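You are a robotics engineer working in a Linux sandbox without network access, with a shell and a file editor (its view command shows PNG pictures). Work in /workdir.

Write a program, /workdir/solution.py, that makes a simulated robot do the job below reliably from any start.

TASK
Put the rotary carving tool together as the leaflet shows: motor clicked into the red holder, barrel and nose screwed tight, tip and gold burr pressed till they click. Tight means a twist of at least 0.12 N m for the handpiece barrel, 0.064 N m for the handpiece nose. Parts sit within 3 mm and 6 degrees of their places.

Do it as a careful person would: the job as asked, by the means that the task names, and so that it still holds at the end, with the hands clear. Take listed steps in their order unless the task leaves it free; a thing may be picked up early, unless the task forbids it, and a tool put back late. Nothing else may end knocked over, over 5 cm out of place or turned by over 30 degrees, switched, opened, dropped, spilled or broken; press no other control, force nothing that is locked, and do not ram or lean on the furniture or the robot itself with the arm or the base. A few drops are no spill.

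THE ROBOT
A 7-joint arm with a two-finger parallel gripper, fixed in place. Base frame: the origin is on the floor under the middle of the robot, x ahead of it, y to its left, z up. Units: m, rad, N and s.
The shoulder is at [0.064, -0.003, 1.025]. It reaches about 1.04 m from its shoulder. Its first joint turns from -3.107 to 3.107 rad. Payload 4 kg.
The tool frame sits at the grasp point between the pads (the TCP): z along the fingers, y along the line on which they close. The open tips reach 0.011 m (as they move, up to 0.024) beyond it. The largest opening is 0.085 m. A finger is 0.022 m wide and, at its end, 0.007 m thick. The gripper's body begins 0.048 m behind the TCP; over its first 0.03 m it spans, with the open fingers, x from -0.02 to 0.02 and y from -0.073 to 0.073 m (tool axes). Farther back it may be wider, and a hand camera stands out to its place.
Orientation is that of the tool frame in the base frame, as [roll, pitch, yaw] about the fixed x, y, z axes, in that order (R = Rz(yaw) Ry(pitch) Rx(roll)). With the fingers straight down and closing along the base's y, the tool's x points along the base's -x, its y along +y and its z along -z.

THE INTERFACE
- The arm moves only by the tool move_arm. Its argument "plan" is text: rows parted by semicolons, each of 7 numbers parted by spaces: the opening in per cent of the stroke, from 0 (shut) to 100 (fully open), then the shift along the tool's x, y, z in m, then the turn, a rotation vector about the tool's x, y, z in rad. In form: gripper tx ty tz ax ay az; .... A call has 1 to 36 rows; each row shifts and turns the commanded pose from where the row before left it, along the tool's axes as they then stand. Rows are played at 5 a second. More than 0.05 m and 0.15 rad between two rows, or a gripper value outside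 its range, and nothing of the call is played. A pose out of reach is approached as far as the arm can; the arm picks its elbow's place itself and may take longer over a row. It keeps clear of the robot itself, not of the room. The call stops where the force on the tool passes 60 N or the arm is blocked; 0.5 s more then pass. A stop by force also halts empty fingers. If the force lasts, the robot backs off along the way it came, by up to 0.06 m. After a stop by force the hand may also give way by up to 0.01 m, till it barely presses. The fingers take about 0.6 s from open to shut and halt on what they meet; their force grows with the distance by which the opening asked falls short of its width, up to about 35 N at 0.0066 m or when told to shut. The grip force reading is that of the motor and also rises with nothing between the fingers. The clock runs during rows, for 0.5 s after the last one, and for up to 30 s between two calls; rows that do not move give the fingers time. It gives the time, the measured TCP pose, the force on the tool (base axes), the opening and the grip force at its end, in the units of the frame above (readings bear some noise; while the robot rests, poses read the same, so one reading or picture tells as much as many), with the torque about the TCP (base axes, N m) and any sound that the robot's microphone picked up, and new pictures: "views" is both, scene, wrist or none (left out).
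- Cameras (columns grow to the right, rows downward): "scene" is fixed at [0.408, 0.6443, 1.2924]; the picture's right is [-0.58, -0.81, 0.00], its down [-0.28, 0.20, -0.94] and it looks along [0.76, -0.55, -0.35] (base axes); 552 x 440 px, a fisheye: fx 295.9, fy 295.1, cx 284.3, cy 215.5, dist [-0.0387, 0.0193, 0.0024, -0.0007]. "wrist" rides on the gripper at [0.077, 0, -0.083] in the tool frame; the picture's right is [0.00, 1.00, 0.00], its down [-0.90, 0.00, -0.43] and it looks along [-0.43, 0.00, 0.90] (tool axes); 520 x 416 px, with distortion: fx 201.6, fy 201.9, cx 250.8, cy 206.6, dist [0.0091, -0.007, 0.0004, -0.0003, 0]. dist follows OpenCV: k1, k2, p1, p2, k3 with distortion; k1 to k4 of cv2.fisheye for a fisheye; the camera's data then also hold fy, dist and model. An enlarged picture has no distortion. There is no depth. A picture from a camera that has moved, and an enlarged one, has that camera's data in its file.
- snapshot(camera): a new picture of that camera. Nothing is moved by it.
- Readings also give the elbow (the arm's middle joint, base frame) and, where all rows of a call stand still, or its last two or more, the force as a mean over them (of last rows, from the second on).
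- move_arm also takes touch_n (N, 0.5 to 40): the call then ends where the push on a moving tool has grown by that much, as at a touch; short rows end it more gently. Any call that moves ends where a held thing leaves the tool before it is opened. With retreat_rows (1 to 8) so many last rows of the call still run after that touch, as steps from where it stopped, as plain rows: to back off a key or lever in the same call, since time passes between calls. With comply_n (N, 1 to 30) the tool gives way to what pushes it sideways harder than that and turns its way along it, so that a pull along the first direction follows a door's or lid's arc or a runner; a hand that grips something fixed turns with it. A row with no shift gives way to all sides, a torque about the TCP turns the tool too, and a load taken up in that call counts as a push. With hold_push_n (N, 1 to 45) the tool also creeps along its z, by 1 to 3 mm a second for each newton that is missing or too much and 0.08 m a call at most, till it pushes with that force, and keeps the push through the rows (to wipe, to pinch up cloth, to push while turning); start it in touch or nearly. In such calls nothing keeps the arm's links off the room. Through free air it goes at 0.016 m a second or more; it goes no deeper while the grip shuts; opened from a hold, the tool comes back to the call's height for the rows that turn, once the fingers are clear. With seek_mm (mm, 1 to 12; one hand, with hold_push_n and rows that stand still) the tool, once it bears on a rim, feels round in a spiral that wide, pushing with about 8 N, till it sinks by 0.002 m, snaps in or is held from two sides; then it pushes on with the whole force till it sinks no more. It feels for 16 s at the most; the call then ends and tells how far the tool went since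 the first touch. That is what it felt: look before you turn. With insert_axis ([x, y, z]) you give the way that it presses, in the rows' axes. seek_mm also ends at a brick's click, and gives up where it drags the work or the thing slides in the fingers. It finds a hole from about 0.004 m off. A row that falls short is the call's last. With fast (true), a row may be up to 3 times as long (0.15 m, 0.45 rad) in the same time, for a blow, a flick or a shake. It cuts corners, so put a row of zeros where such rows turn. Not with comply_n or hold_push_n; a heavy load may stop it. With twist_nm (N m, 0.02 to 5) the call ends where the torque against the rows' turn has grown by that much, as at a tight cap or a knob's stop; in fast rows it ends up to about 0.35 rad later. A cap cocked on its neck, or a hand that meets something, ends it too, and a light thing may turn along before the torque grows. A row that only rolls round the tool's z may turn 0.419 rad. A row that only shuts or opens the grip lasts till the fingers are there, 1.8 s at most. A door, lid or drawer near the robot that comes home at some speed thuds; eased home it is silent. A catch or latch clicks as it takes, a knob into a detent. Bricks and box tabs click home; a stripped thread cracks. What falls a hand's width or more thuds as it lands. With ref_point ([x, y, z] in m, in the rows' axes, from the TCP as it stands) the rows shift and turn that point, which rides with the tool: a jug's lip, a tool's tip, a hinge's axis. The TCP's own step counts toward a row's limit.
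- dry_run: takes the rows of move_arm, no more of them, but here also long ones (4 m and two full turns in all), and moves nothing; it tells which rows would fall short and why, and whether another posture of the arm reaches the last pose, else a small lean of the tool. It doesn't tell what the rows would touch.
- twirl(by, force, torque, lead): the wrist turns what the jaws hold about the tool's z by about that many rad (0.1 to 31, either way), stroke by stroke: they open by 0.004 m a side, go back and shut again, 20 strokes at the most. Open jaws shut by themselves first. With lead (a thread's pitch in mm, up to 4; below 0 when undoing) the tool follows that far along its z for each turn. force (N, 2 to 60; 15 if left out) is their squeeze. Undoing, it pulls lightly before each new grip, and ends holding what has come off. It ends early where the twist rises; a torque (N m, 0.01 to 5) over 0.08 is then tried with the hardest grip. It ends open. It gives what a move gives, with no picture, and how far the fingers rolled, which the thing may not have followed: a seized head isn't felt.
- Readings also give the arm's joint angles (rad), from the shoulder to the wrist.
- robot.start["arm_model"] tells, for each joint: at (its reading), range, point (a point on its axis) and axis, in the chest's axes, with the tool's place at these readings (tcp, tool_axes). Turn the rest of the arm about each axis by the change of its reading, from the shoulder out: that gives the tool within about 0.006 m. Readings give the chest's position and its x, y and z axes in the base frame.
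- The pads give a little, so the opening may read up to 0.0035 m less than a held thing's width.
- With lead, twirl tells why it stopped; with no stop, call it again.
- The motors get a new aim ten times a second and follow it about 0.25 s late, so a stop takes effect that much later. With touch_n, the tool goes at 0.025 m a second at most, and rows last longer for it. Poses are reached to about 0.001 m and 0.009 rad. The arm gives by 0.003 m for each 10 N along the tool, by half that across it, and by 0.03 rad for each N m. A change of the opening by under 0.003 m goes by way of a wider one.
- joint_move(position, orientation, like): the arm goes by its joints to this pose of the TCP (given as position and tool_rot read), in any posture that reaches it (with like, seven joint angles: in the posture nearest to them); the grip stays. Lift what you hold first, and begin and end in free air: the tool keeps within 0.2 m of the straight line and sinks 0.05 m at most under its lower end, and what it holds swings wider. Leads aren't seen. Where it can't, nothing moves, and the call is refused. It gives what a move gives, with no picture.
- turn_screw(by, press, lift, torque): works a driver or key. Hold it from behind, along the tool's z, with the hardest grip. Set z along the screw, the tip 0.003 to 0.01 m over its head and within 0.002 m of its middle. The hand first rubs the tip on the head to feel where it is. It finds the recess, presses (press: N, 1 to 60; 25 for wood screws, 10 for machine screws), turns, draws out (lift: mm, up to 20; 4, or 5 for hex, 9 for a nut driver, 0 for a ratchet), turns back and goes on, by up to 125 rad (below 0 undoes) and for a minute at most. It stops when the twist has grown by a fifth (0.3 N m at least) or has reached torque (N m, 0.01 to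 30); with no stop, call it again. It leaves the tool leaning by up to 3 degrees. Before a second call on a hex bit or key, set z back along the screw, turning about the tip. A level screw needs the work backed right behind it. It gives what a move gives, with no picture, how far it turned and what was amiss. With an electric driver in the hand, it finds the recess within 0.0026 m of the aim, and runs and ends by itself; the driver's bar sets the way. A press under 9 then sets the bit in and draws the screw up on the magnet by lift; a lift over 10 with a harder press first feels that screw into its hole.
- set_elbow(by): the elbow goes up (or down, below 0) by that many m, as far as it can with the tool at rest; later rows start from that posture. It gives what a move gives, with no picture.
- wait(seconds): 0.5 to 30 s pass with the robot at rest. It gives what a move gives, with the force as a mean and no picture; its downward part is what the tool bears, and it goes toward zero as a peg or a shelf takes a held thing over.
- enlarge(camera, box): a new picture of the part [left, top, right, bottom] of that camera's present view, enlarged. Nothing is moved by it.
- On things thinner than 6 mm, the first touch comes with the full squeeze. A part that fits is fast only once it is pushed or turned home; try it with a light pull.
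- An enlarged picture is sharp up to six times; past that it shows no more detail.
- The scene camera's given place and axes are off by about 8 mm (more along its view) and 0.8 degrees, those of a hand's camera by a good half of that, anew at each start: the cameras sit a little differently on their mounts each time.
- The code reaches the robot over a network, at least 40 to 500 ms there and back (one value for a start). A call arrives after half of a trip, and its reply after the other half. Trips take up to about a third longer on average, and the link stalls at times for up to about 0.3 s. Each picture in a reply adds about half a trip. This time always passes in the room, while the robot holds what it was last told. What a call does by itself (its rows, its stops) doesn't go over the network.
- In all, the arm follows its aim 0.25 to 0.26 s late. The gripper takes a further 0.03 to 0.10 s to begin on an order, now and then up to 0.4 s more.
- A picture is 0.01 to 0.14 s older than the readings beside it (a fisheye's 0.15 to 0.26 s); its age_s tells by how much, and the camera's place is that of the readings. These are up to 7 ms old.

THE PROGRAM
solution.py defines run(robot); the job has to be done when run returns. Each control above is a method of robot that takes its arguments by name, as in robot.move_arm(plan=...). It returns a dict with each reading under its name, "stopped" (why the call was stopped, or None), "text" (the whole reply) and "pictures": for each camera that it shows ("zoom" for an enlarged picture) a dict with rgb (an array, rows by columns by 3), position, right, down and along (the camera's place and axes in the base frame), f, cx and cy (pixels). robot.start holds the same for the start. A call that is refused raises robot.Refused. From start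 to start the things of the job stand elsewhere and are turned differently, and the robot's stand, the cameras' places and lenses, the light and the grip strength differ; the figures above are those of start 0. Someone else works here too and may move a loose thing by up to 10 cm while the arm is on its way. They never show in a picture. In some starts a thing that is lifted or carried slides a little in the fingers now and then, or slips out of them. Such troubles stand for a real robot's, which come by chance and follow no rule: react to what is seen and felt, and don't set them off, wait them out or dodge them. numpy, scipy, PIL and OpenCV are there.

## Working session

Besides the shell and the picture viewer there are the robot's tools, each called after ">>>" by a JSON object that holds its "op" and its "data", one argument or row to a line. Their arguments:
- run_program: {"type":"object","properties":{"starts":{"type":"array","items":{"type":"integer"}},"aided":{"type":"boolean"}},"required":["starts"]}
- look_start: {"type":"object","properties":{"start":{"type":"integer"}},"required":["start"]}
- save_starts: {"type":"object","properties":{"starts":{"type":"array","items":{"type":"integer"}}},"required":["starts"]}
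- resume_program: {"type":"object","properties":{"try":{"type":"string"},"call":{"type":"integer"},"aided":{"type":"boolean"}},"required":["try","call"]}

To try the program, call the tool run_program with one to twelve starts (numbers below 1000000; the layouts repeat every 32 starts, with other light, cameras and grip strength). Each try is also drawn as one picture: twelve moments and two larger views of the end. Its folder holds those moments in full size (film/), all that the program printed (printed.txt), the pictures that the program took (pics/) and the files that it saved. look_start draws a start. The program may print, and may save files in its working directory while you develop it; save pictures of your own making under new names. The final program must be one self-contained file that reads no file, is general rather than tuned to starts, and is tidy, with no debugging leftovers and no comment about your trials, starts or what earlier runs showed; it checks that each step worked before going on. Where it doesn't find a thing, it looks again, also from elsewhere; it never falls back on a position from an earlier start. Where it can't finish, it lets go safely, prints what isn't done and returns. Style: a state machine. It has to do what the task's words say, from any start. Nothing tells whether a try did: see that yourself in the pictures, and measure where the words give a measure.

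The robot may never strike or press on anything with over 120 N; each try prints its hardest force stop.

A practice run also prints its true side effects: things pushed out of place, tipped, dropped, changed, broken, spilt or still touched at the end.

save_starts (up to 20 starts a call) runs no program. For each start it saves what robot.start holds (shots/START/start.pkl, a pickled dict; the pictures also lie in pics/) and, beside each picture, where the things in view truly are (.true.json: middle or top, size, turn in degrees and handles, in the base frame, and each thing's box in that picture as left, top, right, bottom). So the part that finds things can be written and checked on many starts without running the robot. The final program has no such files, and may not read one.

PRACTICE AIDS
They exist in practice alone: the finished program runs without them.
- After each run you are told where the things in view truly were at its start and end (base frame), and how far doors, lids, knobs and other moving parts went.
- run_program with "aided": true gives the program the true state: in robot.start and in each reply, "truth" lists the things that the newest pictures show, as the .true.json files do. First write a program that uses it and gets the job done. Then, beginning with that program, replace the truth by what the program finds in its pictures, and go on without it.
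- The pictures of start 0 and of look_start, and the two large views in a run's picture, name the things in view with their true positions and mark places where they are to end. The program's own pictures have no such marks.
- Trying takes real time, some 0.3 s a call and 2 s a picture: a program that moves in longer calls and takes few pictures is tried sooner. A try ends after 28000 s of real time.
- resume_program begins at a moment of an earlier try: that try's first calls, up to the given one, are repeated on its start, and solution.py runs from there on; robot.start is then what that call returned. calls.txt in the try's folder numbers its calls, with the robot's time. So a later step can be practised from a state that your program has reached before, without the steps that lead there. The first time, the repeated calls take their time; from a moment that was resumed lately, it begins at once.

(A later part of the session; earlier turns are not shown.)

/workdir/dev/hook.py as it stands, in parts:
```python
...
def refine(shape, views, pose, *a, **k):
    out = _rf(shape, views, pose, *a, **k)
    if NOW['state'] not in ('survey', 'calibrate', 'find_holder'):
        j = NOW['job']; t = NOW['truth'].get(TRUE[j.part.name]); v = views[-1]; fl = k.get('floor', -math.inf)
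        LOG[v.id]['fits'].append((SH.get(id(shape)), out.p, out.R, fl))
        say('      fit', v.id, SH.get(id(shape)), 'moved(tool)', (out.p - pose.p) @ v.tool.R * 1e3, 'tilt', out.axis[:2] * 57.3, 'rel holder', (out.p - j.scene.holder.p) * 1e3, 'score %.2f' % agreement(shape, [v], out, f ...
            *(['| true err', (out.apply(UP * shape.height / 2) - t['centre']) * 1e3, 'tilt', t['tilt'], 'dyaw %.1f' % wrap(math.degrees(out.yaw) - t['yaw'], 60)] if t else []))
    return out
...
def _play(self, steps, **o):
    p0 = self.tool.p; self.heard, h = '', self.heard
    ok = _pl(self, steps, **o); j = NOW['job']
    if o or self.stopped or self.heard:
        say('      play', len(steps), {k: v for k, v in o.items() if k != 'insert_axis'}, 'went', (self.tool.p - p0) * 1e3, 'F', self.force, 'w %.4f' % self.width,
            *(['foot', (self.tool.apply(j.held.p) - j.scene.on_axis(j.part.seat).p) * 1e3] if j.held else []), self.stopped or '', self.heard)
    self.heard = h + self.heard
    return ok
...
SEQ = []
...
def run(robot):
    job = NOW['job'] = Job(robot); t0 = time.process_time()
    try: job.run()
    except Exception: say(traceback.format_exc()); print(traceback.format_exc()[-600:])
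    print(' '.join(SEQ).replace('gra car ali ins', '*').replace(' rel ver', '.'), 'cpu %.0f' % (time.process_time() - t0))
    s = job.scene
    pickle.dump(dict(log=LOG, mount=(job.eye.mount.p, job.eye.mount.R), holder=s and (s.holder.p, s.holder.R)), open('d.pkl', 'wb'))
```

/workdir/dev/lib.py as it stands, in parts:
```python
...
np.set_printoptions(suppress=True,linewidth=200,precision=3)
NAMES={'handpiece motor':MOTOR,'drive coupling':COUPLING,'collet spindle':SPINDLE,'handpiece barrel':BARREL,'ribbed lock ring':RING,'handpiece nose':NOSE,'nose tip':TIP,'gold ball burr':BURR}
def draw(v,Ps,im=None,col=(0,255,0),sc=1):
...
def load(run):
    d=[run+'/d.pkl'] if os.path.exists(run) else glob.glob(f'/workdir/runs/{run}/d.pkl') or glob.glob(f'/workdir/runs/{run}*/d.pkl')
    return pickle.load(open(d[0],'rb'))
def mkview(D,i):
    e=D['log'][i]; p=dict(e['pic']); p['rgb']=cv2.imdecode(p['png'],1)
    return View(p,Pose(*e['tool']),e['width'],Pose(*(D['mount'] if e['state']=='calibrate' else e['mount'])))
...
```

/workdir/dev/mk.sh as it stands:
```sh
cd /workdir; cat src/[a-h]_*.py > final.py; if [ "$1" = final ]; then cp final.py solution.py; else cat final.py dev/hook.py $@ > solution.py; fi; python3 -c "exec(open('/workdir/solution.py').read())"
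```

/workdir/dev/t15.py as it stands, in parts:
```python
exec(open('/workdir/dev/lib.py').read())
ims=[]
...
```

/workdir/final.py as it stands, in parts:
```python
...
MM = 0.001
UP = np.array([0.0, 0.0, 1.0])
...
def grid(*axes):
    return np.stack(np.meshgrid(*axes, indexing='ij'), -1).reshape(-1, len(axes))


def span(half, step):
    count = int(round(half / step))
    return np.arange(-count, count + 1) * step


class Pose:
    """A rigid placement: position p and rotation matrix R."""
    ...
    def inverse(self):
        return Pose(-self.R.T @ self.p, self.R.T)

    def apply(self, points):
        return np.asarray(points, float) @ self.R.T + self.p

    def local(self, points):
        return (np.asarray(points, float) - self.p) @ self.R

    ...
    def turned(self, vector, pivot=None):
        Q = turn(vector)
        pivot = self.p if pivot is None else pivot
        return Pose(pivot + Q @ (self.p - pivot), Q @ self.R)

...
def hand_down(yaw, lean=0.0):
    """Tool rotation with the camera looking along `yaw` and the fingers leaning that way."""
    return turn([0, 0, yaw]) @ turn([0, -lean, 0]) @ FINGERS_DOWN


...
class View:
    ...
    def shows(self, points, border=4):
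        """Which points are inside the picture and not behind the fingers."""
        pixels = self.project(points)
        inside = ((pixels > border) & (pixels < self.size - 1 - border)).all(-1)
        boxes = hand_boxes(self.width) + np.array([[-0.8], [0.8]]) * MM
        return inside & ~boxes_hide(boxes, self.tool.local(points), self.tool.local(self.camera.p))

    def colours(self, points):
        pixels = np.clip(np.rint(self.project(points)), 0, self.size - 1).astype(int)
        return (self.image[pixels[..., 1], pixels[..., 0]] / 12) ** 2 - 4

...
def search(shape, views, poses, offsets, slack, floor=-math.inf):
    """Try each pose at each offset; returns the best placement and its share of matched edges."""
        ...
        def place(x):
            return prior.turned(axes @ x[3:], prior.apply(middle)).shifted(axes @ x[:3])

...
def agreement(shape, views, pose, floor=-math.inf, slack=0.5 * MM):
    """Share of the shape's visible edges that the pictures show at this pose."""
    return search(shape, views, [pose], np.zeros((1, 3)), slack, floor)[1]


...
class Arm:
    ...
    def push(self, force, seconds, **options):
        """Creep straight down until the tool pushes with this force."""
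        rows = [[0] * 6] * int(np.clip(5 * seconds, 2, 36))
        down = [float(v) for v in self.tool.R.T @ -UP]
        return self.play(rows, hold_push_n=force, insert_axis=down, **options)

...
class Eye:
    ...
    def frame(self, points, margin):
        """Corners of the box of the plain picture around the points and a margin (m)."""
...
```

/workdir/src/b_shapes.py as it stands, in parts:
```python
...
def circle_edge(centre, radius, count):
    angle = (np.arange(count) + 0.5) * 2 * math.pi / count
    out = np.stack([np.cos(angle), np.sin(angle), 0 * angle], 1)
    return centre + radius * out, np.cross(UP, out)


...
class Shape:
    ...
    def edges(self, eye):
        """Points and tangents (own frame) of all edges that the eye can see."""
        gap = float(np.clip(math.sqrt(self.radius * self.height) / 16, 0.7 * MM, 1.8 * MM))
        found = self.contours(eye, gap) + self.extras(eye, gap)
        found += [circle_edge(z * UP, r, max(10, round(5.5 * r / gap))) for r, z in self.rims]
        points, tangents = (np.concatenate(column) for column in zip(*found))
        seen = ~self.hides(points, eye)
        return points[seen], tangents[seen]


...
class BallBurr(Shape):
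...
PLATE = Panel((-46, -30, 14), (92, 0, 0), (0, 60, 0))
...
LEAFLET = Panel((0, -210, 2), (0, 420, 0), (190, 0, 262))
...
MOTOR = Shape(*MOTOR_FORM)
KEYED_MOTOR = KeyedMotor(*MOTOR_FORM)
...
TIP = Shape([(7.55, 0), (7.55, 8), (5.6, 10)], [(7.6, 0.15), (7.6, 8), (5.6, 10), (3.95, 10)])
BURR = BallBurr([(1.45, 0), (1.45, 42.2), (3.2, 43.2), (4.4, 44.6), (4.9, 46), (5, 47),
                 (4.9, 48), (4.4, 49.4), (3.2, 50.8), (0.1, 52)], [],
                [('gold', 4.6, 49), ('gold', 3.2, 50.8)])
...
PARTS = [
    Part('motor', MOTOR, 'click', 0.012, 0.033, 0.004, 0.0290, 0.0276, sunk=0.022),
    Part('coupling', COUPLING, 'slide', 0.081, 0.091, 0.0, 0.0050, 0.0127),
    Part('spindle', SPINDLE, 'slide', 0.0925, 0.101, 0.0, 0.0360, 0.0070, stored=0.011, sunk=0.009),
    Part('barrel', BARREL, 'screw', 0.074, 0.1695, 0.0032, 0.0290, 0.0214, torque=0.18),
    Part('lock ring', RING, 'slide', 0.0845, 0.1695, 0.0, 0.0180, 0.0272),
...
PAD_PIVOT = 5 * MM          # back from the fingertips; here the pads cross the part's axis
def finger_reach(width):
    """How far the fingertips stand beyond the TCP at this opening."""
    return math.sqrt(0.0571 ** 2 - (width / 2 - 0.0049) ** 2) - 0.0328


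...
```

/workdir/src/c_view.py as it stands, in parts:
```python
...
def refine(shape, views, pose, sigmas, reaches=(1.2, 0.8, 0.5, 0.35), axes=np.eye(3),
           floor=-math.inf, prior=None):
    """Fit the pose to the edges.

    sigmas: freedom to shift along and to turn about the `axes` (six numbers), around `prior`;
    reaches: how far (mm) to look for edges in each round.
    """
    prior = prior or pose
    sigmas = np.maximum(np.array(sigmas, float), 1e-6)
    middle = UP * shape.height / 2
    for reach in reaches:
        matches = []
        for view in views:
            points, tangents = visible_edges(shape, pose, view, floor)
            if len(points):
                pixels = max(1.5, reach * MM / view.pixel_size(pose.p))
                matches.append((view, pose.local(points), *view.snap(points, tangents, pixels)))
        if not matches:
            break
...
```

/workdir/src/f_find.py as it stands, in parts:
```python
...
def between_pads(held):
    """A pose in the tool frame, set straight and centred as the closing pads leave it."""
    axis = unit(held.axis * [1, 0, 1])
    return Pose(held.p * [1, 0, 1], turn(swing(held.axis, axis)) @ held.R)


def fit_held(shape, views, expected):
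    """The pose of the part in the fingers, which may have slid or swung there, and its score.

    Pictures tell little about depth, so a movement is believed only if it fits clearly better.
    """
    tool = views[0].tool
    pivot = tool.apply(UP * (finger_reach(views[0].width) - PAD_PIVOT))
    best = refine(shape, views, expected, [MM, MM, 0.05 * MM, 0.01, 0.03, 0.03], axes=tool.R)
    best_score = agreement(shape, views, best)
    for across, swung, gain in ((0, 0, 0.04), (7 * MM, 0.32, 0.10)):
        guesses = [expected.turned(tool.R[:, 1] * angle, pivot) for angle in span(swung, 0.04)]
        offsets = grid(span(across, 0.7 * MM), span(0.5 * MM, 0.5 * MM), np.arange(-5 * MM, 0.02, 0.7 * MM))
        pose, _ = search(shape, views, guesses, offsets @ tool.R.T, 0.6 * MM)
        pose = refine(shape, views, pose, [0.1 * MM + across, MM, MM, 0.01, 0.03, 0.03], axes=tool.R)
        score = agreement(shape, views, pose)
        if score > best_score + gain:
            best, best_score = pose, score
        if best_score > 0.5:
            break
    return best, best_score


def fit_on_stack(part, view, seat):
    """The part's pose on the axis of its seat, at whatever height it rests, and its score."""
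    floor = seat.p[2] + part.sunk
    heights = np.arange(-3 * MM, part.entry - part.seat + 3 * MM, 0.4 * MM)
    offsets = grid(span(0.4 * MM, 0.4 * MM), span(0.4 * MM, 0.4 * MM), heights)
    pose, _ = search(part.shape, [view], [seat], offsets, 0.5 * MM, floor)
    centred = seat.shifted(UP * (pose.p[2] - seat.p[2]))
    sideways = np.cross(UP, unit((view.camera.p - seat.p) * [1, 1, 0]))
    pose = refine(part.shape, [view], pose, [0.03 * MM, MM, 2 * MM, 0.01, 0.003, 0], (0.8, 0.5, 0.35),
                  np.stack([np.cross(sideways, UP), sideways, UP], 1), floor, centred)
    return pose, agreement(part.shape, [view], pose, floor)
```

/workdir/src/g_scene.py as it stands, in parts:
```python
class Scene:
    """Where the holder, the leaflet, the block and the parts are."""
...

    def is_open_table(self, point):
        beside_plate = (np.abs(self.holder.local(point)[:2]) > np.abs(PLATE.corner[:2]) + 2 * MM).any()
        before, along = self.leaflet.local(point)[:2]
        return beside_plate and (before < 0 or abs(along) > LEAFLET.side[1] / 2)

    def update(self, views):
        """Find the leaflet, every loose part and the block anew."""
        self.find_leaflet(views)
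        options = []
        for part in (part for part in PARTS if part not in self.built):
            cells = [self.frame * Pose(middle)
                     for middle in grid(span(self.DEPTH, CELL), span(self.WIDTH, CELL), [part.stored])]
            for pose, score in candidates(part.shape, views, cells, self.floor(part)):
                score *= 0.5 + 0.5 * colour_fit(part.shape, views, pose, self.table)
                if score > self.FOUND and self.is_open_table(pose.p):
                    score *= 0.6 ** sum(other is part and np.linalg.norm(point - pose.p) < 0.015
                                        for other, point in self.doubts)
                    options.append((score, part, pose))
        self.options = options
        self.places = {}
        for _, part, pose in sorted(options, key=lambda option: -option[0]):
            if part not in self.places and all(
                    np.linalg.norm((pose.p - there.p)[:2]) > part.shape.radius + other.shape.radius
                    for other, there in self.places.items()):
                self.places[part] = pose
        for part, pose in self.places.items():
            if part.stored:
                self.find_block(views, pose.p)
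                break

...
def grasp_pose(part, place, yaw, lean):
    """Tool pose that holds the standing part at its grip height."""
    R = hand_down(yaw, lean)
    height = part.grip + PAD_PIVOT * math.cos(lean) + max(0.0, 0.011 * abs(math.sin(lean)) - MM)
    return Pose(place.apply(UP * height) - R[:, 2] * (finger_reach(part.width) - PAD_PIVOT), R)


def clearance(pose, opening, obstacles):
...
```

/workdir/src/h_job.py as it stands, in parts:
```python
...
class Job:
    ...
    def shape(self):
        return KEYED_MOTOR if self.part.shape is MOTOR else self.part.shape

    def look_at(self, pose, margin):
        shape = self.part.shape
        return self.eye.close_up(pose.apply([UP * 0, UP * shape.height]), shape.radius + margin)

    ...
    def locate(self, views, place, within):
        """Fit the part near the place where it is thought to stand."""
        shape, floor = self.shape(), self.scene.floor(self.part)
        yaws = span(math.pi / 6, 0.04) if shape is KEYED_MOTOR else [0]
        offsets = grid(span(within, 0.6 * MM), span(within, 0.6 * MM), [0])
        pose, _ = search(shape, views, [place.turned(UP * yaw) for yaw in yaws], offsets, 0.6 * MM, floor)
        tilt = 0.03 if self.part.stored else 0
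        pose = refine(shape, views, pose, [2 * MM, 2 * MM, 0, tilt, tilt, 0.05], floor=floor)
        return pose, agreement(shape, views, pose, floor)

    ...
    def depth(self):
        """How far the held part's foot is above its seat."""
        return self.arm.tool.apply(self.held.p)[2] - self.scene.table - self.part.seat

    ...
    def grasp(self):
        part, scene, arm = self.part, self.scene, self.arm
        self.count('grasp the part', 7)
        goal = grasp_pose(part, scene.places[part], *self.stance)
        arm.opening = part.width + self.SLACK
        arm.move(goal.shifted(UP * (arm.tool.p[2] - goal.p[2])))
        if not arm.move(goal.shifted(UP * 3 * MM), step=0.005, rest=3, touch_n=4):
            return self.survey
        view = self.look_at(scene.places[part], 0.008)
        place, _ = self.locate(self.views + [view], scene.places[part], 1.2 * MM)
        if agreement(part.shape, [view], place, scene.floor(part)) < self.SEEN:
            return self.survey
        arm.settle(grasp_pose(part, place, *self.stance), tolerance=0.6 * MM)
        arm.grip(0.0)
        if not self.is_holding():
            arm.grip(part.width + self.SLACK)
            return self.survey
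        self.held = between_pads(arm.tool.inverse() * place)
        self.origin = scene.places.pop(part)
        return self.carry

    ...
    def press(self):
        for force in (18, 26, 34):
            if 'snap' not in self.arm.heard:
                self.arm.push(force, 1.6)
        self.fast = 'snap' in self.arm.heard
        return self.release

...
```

View /tmp/v.png

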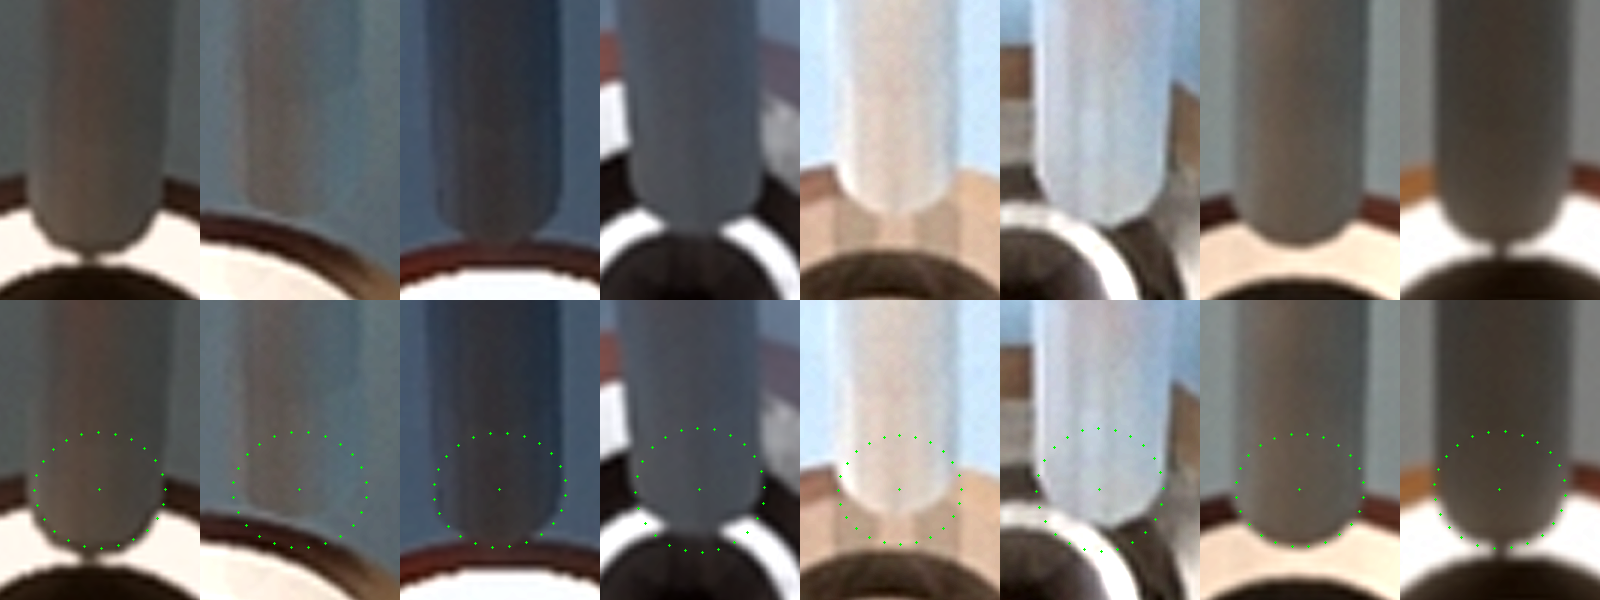

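```bash
cd /workdir && python3 - <<'EOF'
s=open('src/b_shapes.py').read()
s=s.replace("BURR = BallBurr([(1.45, 0), (1.45, 42.2),","BURR = BallBurr([(0.9, 0), (1.45, 0.6), (1.45, 42.2),")
s=s.replace("(3.2, 50.8), (0.1, 52)], [],","(3.2, 50.8), (0.1, 52)], [(1.45, 0.6)],")
s=s.replace("max(10, round(5.5 * r / gap))","max(18, round(5.5 * r / gap))")
open('src/b_shapes.py','w').write(s)

s=open('src/f_find.py').read()
a=s.index('def fit_held'); b=s.index('def fit_on_stack')
s=s[:a]+'''def fit_held(shape, views, expected):
    """The pose of the part in the fingers, which may have slid or swung there, and its score.

    Pictures tell little about depth, so a slide is believed only if it fits clearly better.
    """
    tool = views[0].tool
    pivot = tool.apply(UP * (finger_reach(views[0].width) - PAD_PIVOT))
    slides = np.arange(-7 * MM, 0.02, 0.7 * MM)

    def fit(across, along, swung):
        guesses = [expected.turned(tool.R[:, 1] * angle, pivot) for angle in span(swung, 0.03)]
        offsets = grid(span(across, 0.7 * MM), span(0.5 * MM, 0.5 * MM), along)
        pose, _ = search(shape, views, guesses, offsets @ tool.R.T, 0.6 * MM)
        sigmas = [MM, MM, MM if len(along) > 1 else 0.05 * MM, 0.01, 0.03, 0.03]
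        pose = refine(shape, views, pose, sigmas, axes=tool.R)
        return pose, agreement(shape, views, pose)

    best, other = fit(2.1 * MM, [0], 0.03), fit(0.7 * MM, slides, 0)
    if abs((other[0].p - expected.p) @ tool.axis) > 1.3 * MM and other[1] > best[1] + 0.02:
        best = other
    if best[1] < 0.45:
        other = fit(7 * MM, slides, 0.33)
        if other[1] > best[1] + 0.08:
            best = other
    return best


'''+s[b:]
open('src/f_find.py','w').write(s)

s=open('src/g_scene.py').read()
s=s.replace('''    R = hand_down(yaw, lean)
    height = part.grip + PAD_PIVOT * math.cos(lean) + max(0.0, 0.011 * abs(math.sin(lean)) - MM)
    return Pose(place.apply(UP * height) - R[:, 2] * (finger_reach(part.width) - PAD_PIVOT), R)
''','''    R = hand_down(yaw, lean)
    aside = float(np.clip(-0.025 * lean, -6 * MM, 6 * MM))      # toward the pads' lower corner
    height = part.grip + PAD_PIVOT * math.cos(lean) + (0.011 - abs(aside)) * abs(math.sin(lean))
    return Pose(place.apply(UP * height) - R @ [aside, 0, finger_reach(part.width) - PAD_PIVOT], R)
''')
s=s.replace('''    def is_open_table(self, point):
        beside_plate = (np.abs(self.holder.local(point)[:2]) > np.abs(PLATE.corner[:2]) + 2 * MM).any()
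        before, along = self.leaflet.local(point)[:2]
        return beside_plate and (before < 0 or abs(along) > LEAFLET.side[1] / 2)
''','''    def table_share(self, views, point, radius):
        """How much of a circle around the point has the colour that the table has around the holder."""
        shares = [0.0]
        for view in views:
            around = circle_edge(self.holder.p, 0.075, 48)[0]
            points = circle_edge(np.array([point[0], point[1], self.table]), radius, 24)[0]
            ratio = np.log((view.colours(points) + 5) / (np.median(view.colours(around), axis=0) + 5))
            alike = (np.ptp(ratio, axis=1) < 0.22) & (np.abs(ratio.mean(1)) < 0.6)
            shares.append(np.mean(alike & view.shows(points)))
        return max(shares)

    def is_open_table(self, views, point):
        beside_plate = (np.abs(self.holder.local(point)[:2]) > np.abs(PLATE.corner[:2]) + 2 * MM).any()
        before, along = self.leaflet.local(point)[:2]
        return (beside_plate and (before < 0 or abs(along) > LEAFLET.side[1] / 2)
                and self.table_share(views, point, 0.035) > 0.2)
''')
s=s.replace("self.is_open_table(pose.p)","self.is_open_table(views, pose.p)")
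open('src/g_scene.py','w').write(s)

s=open('src/h_job.py').read()
s=s.replace('''        for force in (18, 26, 34):
            if 'snap' not in self.arm.heard:
                self.arm.push(force, 1.6)
        self.fast = 'snap' in self.arm.heard
''','''        """Push harder and harder till it clicks; a leaning hand first takes a new, upright hold."""
        arm = self.arm
        for force in (14, 20, 26, 34):
            slides = self.depth() < -1.5 * MM
            if 'snap' in arm.heard or slides or math.pi - arm.tool.tilt > 0.12:
                break
            arm.push(force, 1.6)
        self.fast = 'snap' in arm.heard
''')
open('src/h_job.py','w').write(s)
EOF
cat > dev/t16.py <<'EOF'
exec(open('/workdir/dev/lib.py').read())
np.set_printoptions(precision=2)
TRUE = dict(zip([p.name for p in PARTS], ['handpiece motor', 'drive coupling', 'collet spindle', 'handpiece barrel', 'ribbed lock ring', 'handpiece nose', 'nose tip', 'gold ball burr']))
print(hand_down(0,.4)@[.011,0,0], hand_down(0,.4)[:,2])
for r in sys.argv[1:]:
    D=load(r); L=D['log']; ids=[i for i,e in enumerate(L) if e['state']=='survey'][:2]; views=[mkview(D,i) for i in ids]
    sc=Scene(Pose(*D['holder']),np.array([.064,0,1.025])); tr=L[ids[-1]]['truth']
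    print(r,np.array([sc.table_share(views,tr[n]['centre'],.035) for n in TRUE.values() if n in tr]))
    if r.endswith('17'):
        for row in span(.288,.048): print(np.array([sc.table_share(views,sc.frame.apply([c,row,0]),.035) for c in span(.24,.048)]))
    for part in (PARTS[0],PARTS[6],PARTS[7]):
        al=[i for i,e in enumerate(L) if e['part']==part.name and e['state']=='align']
        if not al: continue
        vs=[mkview(D,i) for i in al[:2 if part.shape.height>.04 else 1]]; exp=vs[0].tool*Pose(*L[al[0]]['held'])
        q,s=fit_held(KEYED_MOTOR if part.shape is MOTOR else part.shape,vs,exp); print('   ',part.name,(q.p-exp.p)@vs[0].tool.R*1e3,'%.2f'%s,end='')
    print()
EOF
python3 dev/t16.py 022_start{7,9,10,11,12,13,15,16,18,17}
```

```text
[-0.01  0.   -0.  ] [ 0.39  0.   -0.92]
022_start7 [0.83 1.   0.67 0.88 1.   1.   1.   0.54]
    motor [0.09 0.13 0.01] 0.62    tip [-0.39  0.27 -0.04] 0.62    gold burr [ 0.13 -0.42 -0.03] 0.57
022_start9 [0.92 0.79 0.75 1.   0.75 1.   1.   0.67]
    motor [ 0.28  0.06 -0.  ] 0.64    tip [ 0.05  0.27 -0.02] 0.60    gold burr [-0.53 -0.26  0.  ] 0.58
022_start10 [1.   1.   0.58 0.92 1.   0.96 1.   0.5 ]
    motor [ 0.13  0.21 -0.01] 0.62    tip [ 0.16  0.22 -0.02] 0.61    gold burr [-0.6  -0.58 -0.08] 0.49
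022_start11 [1.   1.   0.71 0.92 1.   0.96 0.58 0.62]
    motor [-1.34  0.27 -0.02] 0.64    tip [-0.45  0.15  0.04] 0.58
022_start12 [1.   1.   0.79 0.92 1.   1.   1.   0.62]
    motor [ 0.5  -0.04  9.76] 0.60    tip [ 0.03  0.24 -0.  ] 0.63    gold burr [ 0.11  0.14 -0.  ] 0.60
022_start13 [0.92 1.   0.71 0.92 1.   1.   1.   0.58]
    motor [0.38 0.37 0.02] 0.63    tip [-0.01  0.13 -3.4 ] 0.66    gold burr [0.66 0.3  0.03] 0.57
022_start15 [0.67 1.   0.71 0.92 1.   1.   1.   0.58]
    motor [ 0.05  0.22 -0.02] 0.64    tip [ 0.05  0.21 -0.03] 0.63    gold burr [ 0.47 -0.37 -0.  ] 0.53
022_start16 [1.   1.   0.75 1.   1.   1.   1.   0.71]
    motor [0.13 0.18 0.03] 0.62    tip [-0.35  0.17 -0.01] 0.64    gold burr [0.54 0.42 0.  ] 0.60
022_start18 [1.   1.   0.62 0.96 1.   1.   1.   0.62]
    motor [-0.27  0.05  0.03] 0.64    tip [-0.29  0.09 -0.01] 0.63    gold burr [-0.31 -0.23  0.  ] 0.63
022_start17 [1.   0.88 0.75 1.   1.   1.   1.   0.62]
[0. 0. 0. 0. 0. 0. 0. 0. 0. 0. 0.]
[0.25 0.58 0.58 0.58 0.5  0.58 0.58 0.38 0.33 0.58 0.33]
[0.42 1.   1.   0.92 1.   1.   1.   0.5  0.5  1.   0.54]
[0.42 1.   1.   1.   0.92 0.83 0.83 0.42 0.54 1.   0.46]
[0.33 0.88 1.   1.   1.   0.92 0.75 0.71 0.83 1.   0.46]
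[0.21 0.62 1.   0.92 0.83 0.58 0.79 1.   1.   0.92 0.38]
[0.   0.46 1.   1.   0.67 0.17 0.58 1.   1.   0.79 0.29]
[0.21 0.62 1.   1.   0.79 0.58 0.79 1.   1.   0.71 0.21]
[0.33 0.88 1.   1.   0.83 0.83 1.   1.   1.   0.62 0.12]
[0.42 1.   1.   1.   0.92 0.92 1.   1.   1.   0.62 0.  ]
[0.42 1.   1.   1.   0.96 1.   1.   1.   1.   0.75 0.33]
[0.25 0.58 0.58 0.58 0.58 0.58 0.58 0.58 0.58 0.58 0.38]
[0. 0. 0. 0. 0. 0. 0. 0. 0. 0. 0.]
```

```bash
cd /workdir && python3 - <<'EOF'
s=open('src/g_scene.py').read()
s=s.replace("np.clip(-0.025 * lean,","np.clip(0.025 * lean,")
open('src/g_scene.py','w').write(s)
s=open('src/c_view.py').read()
s=s.replace('''           floor=-math.inf, prior=None):''','''           floor=-math.inf, prior=None, pivot=None):''')
s=s.replace('''    sigmas: freedom to shift along and to turn about the `axes` (six numbers), around `prior`;
    reaches: how far (mm) to look for edges in each round.''','''    sigmas: freedom to shift along and to turn about the `axes` (six numbers), around `prior`;
    reaches: how far (mm) to look for edges in each round; pivot: the point that it turns about.''')
s=s.replace('''    middle = UP * shape.height / 2
    for reach''','''    middle = UP * shape.height / 2 if pivot is None else prior.local(pivot)
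    for reach''')
open('src/c_view.py','w').write(s)
s=open('src/f_find.py').read()
a=s.index('    def fit(across'); b=s.index('def fit_on_stack')
s=s[:a]+'''    def fit(across, along, swung, sigmas, prior=None):
        guesses = [expected.turned(tool.R[:, 1] * angle, pivot) for angle in span(swung, 0.015)]
        offsets = grid(span(across, 0.7 * MM), span(0.5 * MM, 0.5 * MM), along)
        pose, _ = search(shape, views, guesses, offsets @ tool.R.T, 0.6 * MM)
        pose = refine(shape, views, pose, [*sigmas, 0.01, 0.03, 0.03], axes=tool.R, prior=prior, pivot=pivot)
        return pose, agreement(shape, views, pose)

    best = fit(0, [0], 0.03, (0.05 * MM, MM, 0.05 * MM), expected)
    for across, swung, freedom, gain in ((0, 0.03, 0.1 * MM, 0.03), (7 * MM, 0.33, MM, 0.06)):
        if best[1] < 0.55 or not across:
            other = fit(across, slides, swung, (freedom, MM, MM))
            best = other if other[1] > best[1] + gain else best
    return best


'''+s[b:]
open('src/f_find.py','w').write(s)
s=open('src/h_job.py').read()
s=s.replace('''        self.held = between_pads(arm.tool.inverse() * place)
        self.origin''','''        place = arm.tool * between_pads(arm.tool.inverse() * place)
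        place, _ = self.locate([self.look_at(place, 0.008)], place, 1.2 * MM)
        self.held = arm.tool.inverse() * place
        self.origin''')
s=s.replace('''        yaws = span(math.pi / 6, 0.04) if shape is KEYED_MOTOR else [0]
''','''        yaws = span(math.pi / 6, 0.04) if shape is KEYED_MOTOR else [0]
''')
open('src/h_job.py','w').write(s)
s=open('dev/hook.py').read()
s=s.replace("    if o or self.stopped or self.heard:","    if o or self.stopped or self.heard or (j.held and NOW['state'] == 'carry' and abs(self.width - j.part.width) > .002):")
s=s.replace("print(' '.join(SEQ)","print(' '.join(SEQ[4:])")
open('dev/hook.py','w').write(s)
EOF
sh dev/mk.sh && echo built; cat > dev/stat.py <<'EOF'
import sys,re,numpy as np
for r in sys.argv[1:]:
    txt=open(r+'/log.txt').read(); out=[]
    for l in txt.split('\n'):
        v=[np.array(x.split(),float) for x in re.findall(r'\[([-\d. e]*)\]',l)] if 'HELD' in l or 'STACK' in l else None
        if 'HELD' in l and (np.linalg.norm(v[0])>1.2 or (len(v)>2 and np.linalg.norm(v[2])>1.5) or float(re.search(r'score (\S+)',l).group(1))<.42): out.append(l.strip())
        if 'STACK' in l and (abs(v[0][2])>1.3 or 'False' in l or float(re.search(r'score (\S+)',l).group(1))<.35): out.append(l.strip())
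        if re.search('left the tool|crack|thud|Traceback|Error|blocked|seek_mm',l): out.append(l.strip()[:210])
    for l in out: print(r.split('_')[-1],re.sub(' +',' ',l))
EOF
```

```text
built
```

>>> {"op": "run_program", "data": {
  "starts": [11,19,20,21,22,23,24,25,26,27,28,29],
  "aided": true
}}

```text
start 11: the program ran to its end; ended at 846 s after 333 calls; force stops 0; side effects: none; picture: runs/023_start11/film.png
truly, at the start (base frame, m): drive coupling middle [0.587, 0.039, 0.75], turned -41.0 degrees; collet spindle middle [0.762, 0.043, 0.789], turned -86.0 degrees; ribbed lock ring middle [0.53, -0.061, 0.755], turned -63.0 degrees; handpiece motor middle [0.61, 0.101, 0.779], turned 53.0 degrees; handpiece barrel middle [0.517, 0.194, 0.764], turned 172.0 degrees; handpiece nose middle [0.581, 0.193, 0.765], turned -69.0 degrees; nose tip middle [0.636, 0.019, 0.745], turned 111.0 degrees; black plug middle [0.75, -0.44, 0.747], turned -90.0 degrees; burr block middle [0.764, 0.003, 0.75], turned -86.0 degrees; blue plug middle [0.836, -0.31, 0.747], turned -90.0 degrees
truly, at the end (base frame, m): ribbed lock ring middle [0.68, 0.03, 0.839], turned -61.0 degrees; handpiece motor middle [0.68, 0.03, 0.792], turned 28.0 degrees; handpiece barrel middle [0.68, 0.03, 0.838], turned 169.0 degrees; handpiece nose middle [0.68, 0.03, 0.879], turned -66.0 degrees; nose tip middle [0.636, 0.019, 0.745], turned 111.0 degrees; gold ball burr middle [0.767, -0.037, 0.77], turned -87.0 degrees; burr block middle [0.765, 0.003, 0.75], turned -87.0 degrees
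Stopped: could not find the part (tip). Not done: tip, gold burr
|motor * pre. |coupling *. |spindle *. |barrel * scr. |lock ring *. |nose * scr. |tip sur |tip sur |tip sur |tip sur |tip sur |tip sur |tip sur |tip sur |tip sur cpu 245

start 19: the program ran to its end; ended at 841 s after 375 calls; force stops 0; side effects: none; picture: runs/023_start19/film.png
truly, at the start (base frame, m): drive coupling middle [0.56, 0.167, 0.75], turned 32.0 degrees; collet spindle middle [0.855, -0.009, 0.789], turned -91.0 degrees; ribbed lock ring middle [0.547, 0.082, 0.755], turned 151.0 degrees; handpiece motor middle [0.597, -0.073, 0.779], turned -145.0 degrees; handpiece barrel middle [0.773, -0.027, 0.764], turned 28.0 degrees; handpiece nose middle [0.57, -0.13, 0.765], turned 69.0 degrees; nose tip middle [0.521, 0.139, 0.745], turned -33.0 degrees
truly, at the end (base frame, m): collet spindle middle [0.68, -0.019, 0.871], turned -99.0 degrees; ribbed lock ring middle [0.68, -0.02, 0.839], turned 152.0 degrees; handpiece motor middle [0.68, -0.02, 0.792], turned -152.0 degrees; handpiece barrel middle [0.68, -0.02, 0.838], turned 28.0 degrees; handpiece nose middle [0.68, -0.02, 0.879], turned 74.0 degrees; nose tip middle [0.519, 0.138, 0.745], turned -34.0 degrees; gold ball burr middle [0.853, -0.089, 0.77], turned -92.0 degrees
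Stopped: could not get the part in (tip). Not done: tip, gold burr
|motor * pre. |coupling *. |spindle *. |barrel * scr. |lock ring gra sur |lock ring *. |nose * scr. |tip * pre. ins pre. ins pre. ins pre. ins pre. ins pre. ins put cpu 114

start 20: the program ran to its end; ended at 691 s after 273 calls; force stops 0; side effects: none; picture: runs/023_start20/film.png
truly, at the start (base frame, m): drive coupling middle [0.477, 0.126, 0.75], turned -127.0 degrees; collet spindle middle [0.679, 0.055, 0.789], turned -95.0 degrees; ribbed lock ring middle [0.434, 0.118, 0.755], turned 130.0 degrees; handpiece motor middle [0.479, 0.202, 0.779], turned 127.0 degrees; handpiece barrel middle [0.591, 0.279, 0.764], turned 147.0 degrees; handpiece nose middle [0.422, 0.224, 0.765], turned 52.0 degrees; nose tip middle [0.479, 0.287, 0.745], turned 136.0 degrees; gold ball burr middle [0.673, -0.024, 0.77], turned -95.0 degrees; blue taper burr middle [0.676, 0.016, 0.771], turned -95.0 degrees; burr block middle [0.676, 0.016, 0.75], turned -95.0 degrees; black plug middle [0.65, -0.34, 0.747], turned -90.0 degrees
truly, at the end (base frame, m): collet spindle middle [0.58, 0.13, 0.871], turned -95.0 degrees; ribbed lock ring middle [0.58, 0.13, 0.839], turned 132.0 degrees; handpiece motor middle [0.58, 0.13, 0.792], turned 148.0 degrees; handpiece barrel middle [0.58, 0.13, 0.838], turned 158.0 degrees; handpiece nose middle [0.58, 0.13, 0.879], turned 56.0 degrees; nose tip middle [0.58, 0.13, 0.905], turned 136.0 degrees; gold ball burr middle [0.58, 0.13, 0.915], turned -95.0 degrees; burr block middle [0.676, 0.016, 0.75], turned -95.0 degrees
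The carving tool is put together.
|motor * pre. |coupling *. |spindle *. |barrel * scr. |lock ring *. |nose * scr. |tip * pre. |gold burr * pre. fin cpu 88

start 21: the program ran to its end; ended at 701 s after 294 calls; force stops 0; side effects: none; picture: runs/023_start21/film.png
truly, at the start (base frame, m): drive coupling middle [0.593, 0.235, 0.75], turned 104.0 degrees; collet spindle middle [0.632, -0.02, 0.789], turned -66.0 degrees; ribbed lock ring middle [0.617, 0.173, 0.755], turned 6.0 degrees; handpiece motor middle [0.788, 0.161, 0.779], turned -169.0 degrees; handpiece barrel middle [0.67, 0.172, 0.764], turned 110.0 degrees; handpiece nose middle [0.823, -0.009, 0.765], turned 107.0 degrees; nose tip middle [0.747, 0.054, 0.745], turned 145.0 degrees; gold ball burr middle [0.664, -0.093, 0.77], turned -66.0 degrees; blue taper burr middle [0.648, -0.057, 0.771], turned -66.0 degrees; burr block middle [0.648, -0.057, 0.75], turned -66.0 degrees
truly, at the end (base frame, m): collet spindle middle [0.68, 0.081, 0.871], turned -69.0 degrees; ribbed lock ring middle [0.68, 0.08, 0.839], turned 4.0 degrees; handpiece motor middle [0.68, 0.08, 0.792], turned 148.0 degrees; handpiece barrel middle [0.68, 0.08, 0.838], turned 112.0 degrees; handpiece nose middle [0.68, 0.08, 0.879], turned 108.0 degrees; nose tip middle [0.68, 0.08, 0.905], turned 144.0 degrees; gold ball burr middle [0.68, 0.081, 0.915], turned -60.0 degrees; blue taper burr middle [0.649, -0.057, 0.771], turned -67.0 degrees; burr block middle [0.649, -0.056, 0.75], turned -67.0 degrees
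The carving tool is put together.
|motor * pre. |coupling *. |spindle *. |barrel * scr. |lock ring *. |nose * scr. |tip * pre. ins pre. |gold burr * pre. fin cpu 91

start 22: the program ran to its end; ended at 839 s after 354 calls; force stops 0; side effects: none; picture: runs/023_start22/film.png
truly, at the start (base frame, m): drive coupling middle [0.623, 0.038, 0.75], turned 106.0 degrees; collet spindle middle [0.809, -0.029, 0.789], turned -106.0 degrees; ribbed lock ring middle [0.622, -0.192, 0.755], turned 124.0 degrees; handpiece motor middle [0.769, 0.05, 0.779], turned 7.0 degrees; handpiece barrel middle [0.498, -0.085, 0.764], turned -97.0 degrees; handpiece nose middle [0.628, -0.122, 0.765], turned 59.0 degrees; nose tip middle [0.554, 0.174, 0.745], turned 89.0 degrees
truly, at the end (base frame, m): collet spindle middle [0.68, -0.02, 0.871], turned -109.0 degrees; ribbed lock ring middle [0.68, -0.02, 0.839], turned 125.0 degrees; handpiece motor middle [0.68, -0.02, 0.792], turned 28.0 degrees; handpiece barrel middle [0.68, -0.02, 0.838], turned -99.0 degrees; handpiece nose middle [0.68, -0.02, 0.879], turned 65.0 degrees; nose tip middle [0.553, 0.175, 0.745], turned 74.0 degrees; burr block middle [0.798, -0.068, 0.75], turned -106.0 degrees
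Stopped: could not get the part in (tip). Not done: tip, gold burr
|motor * pre. |coupling *. |spindle *. |barrel gra sur |barrel gra car ali SLID2.8 ins scr. |lock ring *. |nose gra car ali SLID2.2 ins scr. |tip * pre. ins pre. ins pre. ins pre. ins pre. ins pre. ins put cpu 114

start 23: the program ran to its end; ended at 654 s after 274 calls; force stops 0; side effects: none; picture: runs/023_start23/film.png
truly, at the start (base frame, m): drive coupling middle [0.496, 0.094, 0.75], turned 51.0 degrees; collet spindle middle [0.698, 0.136, 0.789], turned -113.0 degrees; ribbed lock ring middle [0.501, 0.3, 0.755], turned -10.0 degrees; handpiece motor middle [0.452, 0.181, 0.779], turned 114.0 degrees; handpiece barrel middle [0.4, 0.249, 0.764], turned -136.0 degrees; handpiece nose middle [0.489, 0.006, 0.765], turned 51.0 degrees; nose tip middle [0.687, 0.264, 0.745], turned -59.0 degrees
truly, at the end (base frame, m): collet spindle middle [0.58, 0.13, 0.871], turned -113.0 degrees; ribbed lock ring middle [0.58, 0.13, 0.839], turned -11.0 degrees; handpiece motor middle [0.58, 0.13, 0.792], turned 88.0 degrees; handpiece barrel middle [0.58, 0.13, 0.838], turned -133.0 degrees; handpiece nose middle [0.58, 0.13, 0.879], turned 47.0 degrees; nose tip middle [0.58, 0.13, 0.905], turned -56.0 degrees; gold ball burr middle [0.58, 0.13, 0.915], turned -114.0 degrees; burr block middle [0.683, 0.1, 0.75], turned -113.0 degrees
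The carving tool is put together.
|motor * pre. |coupling *. |spindle *. |barrel * scr. |lock ring *. |nose * scr. |tip * pre. |gold burr * pre. fin cpu 88

start 24: the program ran to its end; ended at 650 s after 259 calls; force stops 0; side effects: none; picture: runs/023_start24/film.png
truly, at the start (base frame, m): drive coupling middle [0.556, -0.279, 0.75], turned -136.0 degrees; collet spindle middle [0.66, -0.161, 0.789], turned -103.0 degrees; ribbed lock ring middle [0.754, -0.053, 0.755], turned 158.0 degrees; handpiece motor middle [0.531, -0.062, 0.779], turned -37.0 degrees; handpiece barrel middle [0.647, 0.084, 0.764], turned -36.0 degrees; handpiece nose middle [0.607, 0.009, 0.765], turned 127.0 degrees; nose tip middle [0.543, 0.02, 0.745], turned 77.0 degrees; gold ball burr middle [0.642, -0.239, 0.77], turned -103.0 degrees
truly, at the end (base frame, m): collet spindle middle [0.63, -0.07, 0.871], turned -104.0 degrees; ribbed lock ring middle [0.63, -0.069, 0.839], turned 150.0 degrees; handpiece motor middle [0.63, -0.07, 0.792], turned -32.0 degrees; handpiece barrel middle [0.63, -0.07, 0.838], turned -34.0 degrees; handpiece nose middle [0.63, -0.07, 0.879], turned 127.0 degrees; nose tip middle [0.63, -0.07, 0.905], turned 56.0 degrees; gold ball burr middle [0.63, -0.07, 0.915], turned -104.0 degrees; blue taper burr middle [0.651, -0.2, 0.771], turned -103.0 degrees; burr block middle [0.651, -0.2, 0.75], turned -103.0 degrees
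The carving tool is put together.
|motor * pre. |coupling *. |spindle *. |barrel gra car ali SLID3.7 ins scr. |lock ring *. |nose gra car ali SLID3.5 ins scr. |tip * pre. |gold burr * pre. fin cpu 91

start 25: the program ran to its end; ended at 839 s after 366 calls; force stops 0; side effects: none; picture: runs/023_start25/film.png
truly, at the start (base frame, m): drive coupling middle [0.612, 0.039, 0.75], turned -108.0 degrees; collet spindle middle [0.8, -0.031, 0.789], turned -86.0 degrees; ribbed lock ring middle [0.593, 0.092, 0.755], turned 132.0 degrees; handpiece motor middle [0.835, 0.136, 0.779], turned -72.0 degrees; handpiece barrel middle [0.634, 0.161, 0.764], turned -107.0 degrees; handpiece nose middle [0.741, 0.099, 0.765], turned 80.0 degrees; nose tip middle [0.513, -0.007, 0.745], turned -73.0 degrees
truly, at the end (base frame, m): collet spindle middle [0.68, 0.03, 0.871], turned -87.0 degrees; ribbed lock ring middle [0.68, 0.03, 0.839], turned 132.0 degrees; handpiece motor middle [0.68, 0.03, 0.792], turned -91.0 degrees; handpiece barrel middle [0.68, 0.03, 0.838], turned -121.0 degrees; handpiece nose middle [0.68, 0.03, 0.879], turned 84.0 degrees; nose tip middle [0.68, 0.03, 0.905], turned -73.0 degrees; gold ball burr middle [0.68, 0.03, 0.915], turned -85.0 degrees; blue taper burr middle [0.804, -0.071, 0.771], turned -86.0 degrees; burr block middle [0.804, -0.071, 0.75], turned -86.0 degrees
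The carving tool is put together.
|motor gra sur |motor gra sur |motor * pre. |coupling *. |spindle *. |barrel gra sur |barrel * scr. |lock ring gra car ali SLID2.1 ins. |nose * scr. |tip * pre. |gold burr * pre. fin cpu 206

start 26: the program ran to its end; ended at 658 s after 296 calls; force stops 0; side effects: none; picture: runs/023_start26/film.png
truly, at the start (base frame, m): drive coupling middle [0.559, 0.092, 0.75], turned 48.0 degrees; collet spindle middle [0.718, -0.141, 0.789], turned -75.0 degrees; ribbed lock ring middle [0.584, -0.188, 0.755], turned -164.0 degrees; handpiece motor middle [0.836, 0.058, 0.779], turned -14.0 degrees; handpiece barrel middle [0.711, 0.172, 0.764], turned -153.0 degrees; handpiece nose middle [0.538, -0.127, 0.765], turned 138.0 degrees; nose tip middle [0.658, -0.116, 0.745], turned 146.0 degrees; burr block middle [0.728, -0.18, 0.75], turned -75.0 degrees
truly, at the end (base frame, m): drive coupling middle [0.68, -0.02, 0.831], turned 82.0 degrees; collet spindle middle [0.68, -0.02, 0.871], turned -74.0 degrees; ribbed lock ring middle [0.584, -0.188, 0.755], turned -164.0 degrees; handpiece motor middle [0.68, -0.02, 0.792], turned -31.0 degrees; handpiece barrel middle [0.694, 0.133, 0.752], turned 142.0 degrees; handpiece nose middle [0.538, -0.127, 0.765], turned 138.0 degrees; nose tip middle [0.658, -0.116, 0.745], turned 146.0 degrees; gold ball burr middle [0.738, -0.218, 0.77], turned -75.0 degrees; burr block middle [0.728, -0.18, 0.75], turned -75.0 degrees
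Stopped: could not find the part (barrel). Not done: barrel, lock ring, nose, tip, gold burr
|motor * ali ins pre. ins pre. |coupling *. |spindle *. |barrel gra car rec sur sur sur sur sur sur sur sur sur cpu 307

start 27: the program ran to its end; ended at 742 s after 335 calls; force stops 0; side effects: none; picture: runs/023_start27/film.png
truly, at the start (base frame, m): drive coupling middle [0.566, -0.011, 0.75], turned 165.0 degrees; collet spindle middle [0.755, -0.13, 0.789], turned -79.0 degrees; ribbed lock ring middle [0.826, 0.006, 0.755], turned -149.0 degrees; handpiece motor middle [0.752, 0.041, 0.779], turned 101.0 degrees; handpiece barrel middle [0.635, 0.049, 0.764], turned -176.0 degrees; handpiece nose middle [0.775, 0.095, 0.765], turned -125.0 degrees; nose tip middle [0.48, -0.052, 0.745], turned -63.0 degrees
truly, at the end (base frame, m): collet spindle middle [0.68, -0.02, 0.871], turned -81.0 degrees; ribbed lock ring middle [0.68, -0.02, 0.839], turned -147.0 degrees; handpiece motor middle [0.68, -0.02, 0.792], turned 148.0 degrees; handpiece barrel middle [0.68, -0.02, 0.838], turned -168.0 degrees; handpiece nose middle [0.68, -0.02, 0.879], turned -123.0 degrees; nose tip middle [0.68, -0.02, 0.905], turned -61.0 degrees; gold ball burr middle [0.68, -0.02, 0.915], turned -78.0 degrees; blue taper burr middle [0.763, -0.169, 0.771], turned -78.0 degrees; burr block middle [0.763, -0.169, 0.75], turned -78.0 degrees
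The carving tool is put together.
|motor * pre. |coupling *. |spindle *. |barrel * scr. |lock ring *. |nose * scr. |tip sur |tip gra sur |tip * pre. |gold burr * pre. fin cpu 119

start 28: the program ran to its end; ended at 825 s after 346 calls; force stops 0; side effects: none; picture: runs/023_start28/film.png
truly, at the start (base frame, m): drive coupling middle [0.771, -0.021, 0.75], turned 138.0 degrees; ribbed lock ring middle [0.711, 0.044, 0.755], turned 160.0 degrees; handpiece motor middle [0.578, -0.065, 0.779], turned -43.0 degrees; handpiece barrel middle [0.569, -0.128, 0.764], turned -107.0 degrees; handpiece nose middle [0.787, -0.069, 0.765], turned -118.0 degrees; nose tip middle [0.609, 0.174, 0.745], turned -177.0 degrees; burr block middle [0.71, -0.086, 0.75], turned -97.0 degrees
truly, at the end (base frame, m): collet spindle middle [0.63, -0.02, 0.871], turned -95.0 degrees; ribbed lock ring middle [0.63, -0.02, 0.839], turned 159.0 degrees; handpiece motor middle [0.63, -0.02, 0.792], turned -32.0 degrees; handpiece barrel middle [0.63, -0.02, 0.838], turned -107.0 degrees; handpiece nose middle [0.63, -0.02, 0.879], turned -117.0 degrees; nose tip middle [0.607, 0.175, 0.745], turned 177.0 degrees; gold ball burr middle [0.704, -0.126, 0.77], turned -97.0 degrees; blue taper burr middle [0.71, -0.086, 0.771], turned -97.0 degrees; burr block middle [0.71, -0.086, 0.75], turned -97.0 degrees
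Stopped: could not get the part in (tip). Not done: tip, gold burr
|motor * pre. |coupling *. |spindle gra car ali SLID2.0 ins. |barrel * scr. |lock ring *. |nose * scr. |tip * pre. ins pre. ins pre. ins pre. ins pre. ins pre. ins put cpu 86

start 29: the program ran to its end; ended at 675 s after 279 calls; force stops 0; side effects: none; picture: runs/023_start29/film.png
truly, at the start (base frame, m): drive coupling middle [0.678, 0.087, 0.75], turned -36.0 degrees; collet spindle middle [0.613, -0.145, 0.789], turned -54.0 degrees; ribbed lock ring middle [0.461, -0.167, 0.755], turned -141.0 degrees; handpiece motor middle [0.73, 0.137, 0.779], turned -74.0 degrees; handpiece barrel middle [0.48, 0.077, 0.764], turned 48.0 degrees; handpiece nose middle [0.739, -0.026, 0.765], turned -170.0 degrees; nose tip middle [0.55, -0.122, 0.745], turned -32.0 degrees; gold ball burr middle [0.66, -0.209, 0.77], turned -54.0 degrees
truly, at the end (base frame, m): collet spindle middle [0.63, -0.02, 0.871], turned -55.0 degrees; ribbed lock ring middle [0.63, -0.02, 0.839], turned -145.0 degrees; handpiece motor middle [0.63, -0.02, 0.792], turned -32.0 degrees; handpiece barrel middle [0.63, -0.02, 0.838], turned 51.0 degrees; handpiece nose middle [0.63, -0.02, 0.879], turned -172.0 degrees; nose tip middle [0.63, -0.02, 0.905], turned -30.0 degrees; gold ball burr middle [0.63, -0.02, 0.915], turned -54.0 degrees; blue taper burr middle [0.637, -0.177, 0.771], turned -54.0 degrees; burr block middle [0.637, -0.177, 0.75], turned -54.0 degrees
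The carving tool is put together.
|motor * pre. |coupling *. |spindle *. |barrel * scr. |lock ring *. |nose * scr. |tip * pre. |gold burr * pre. fin cpu 86
```

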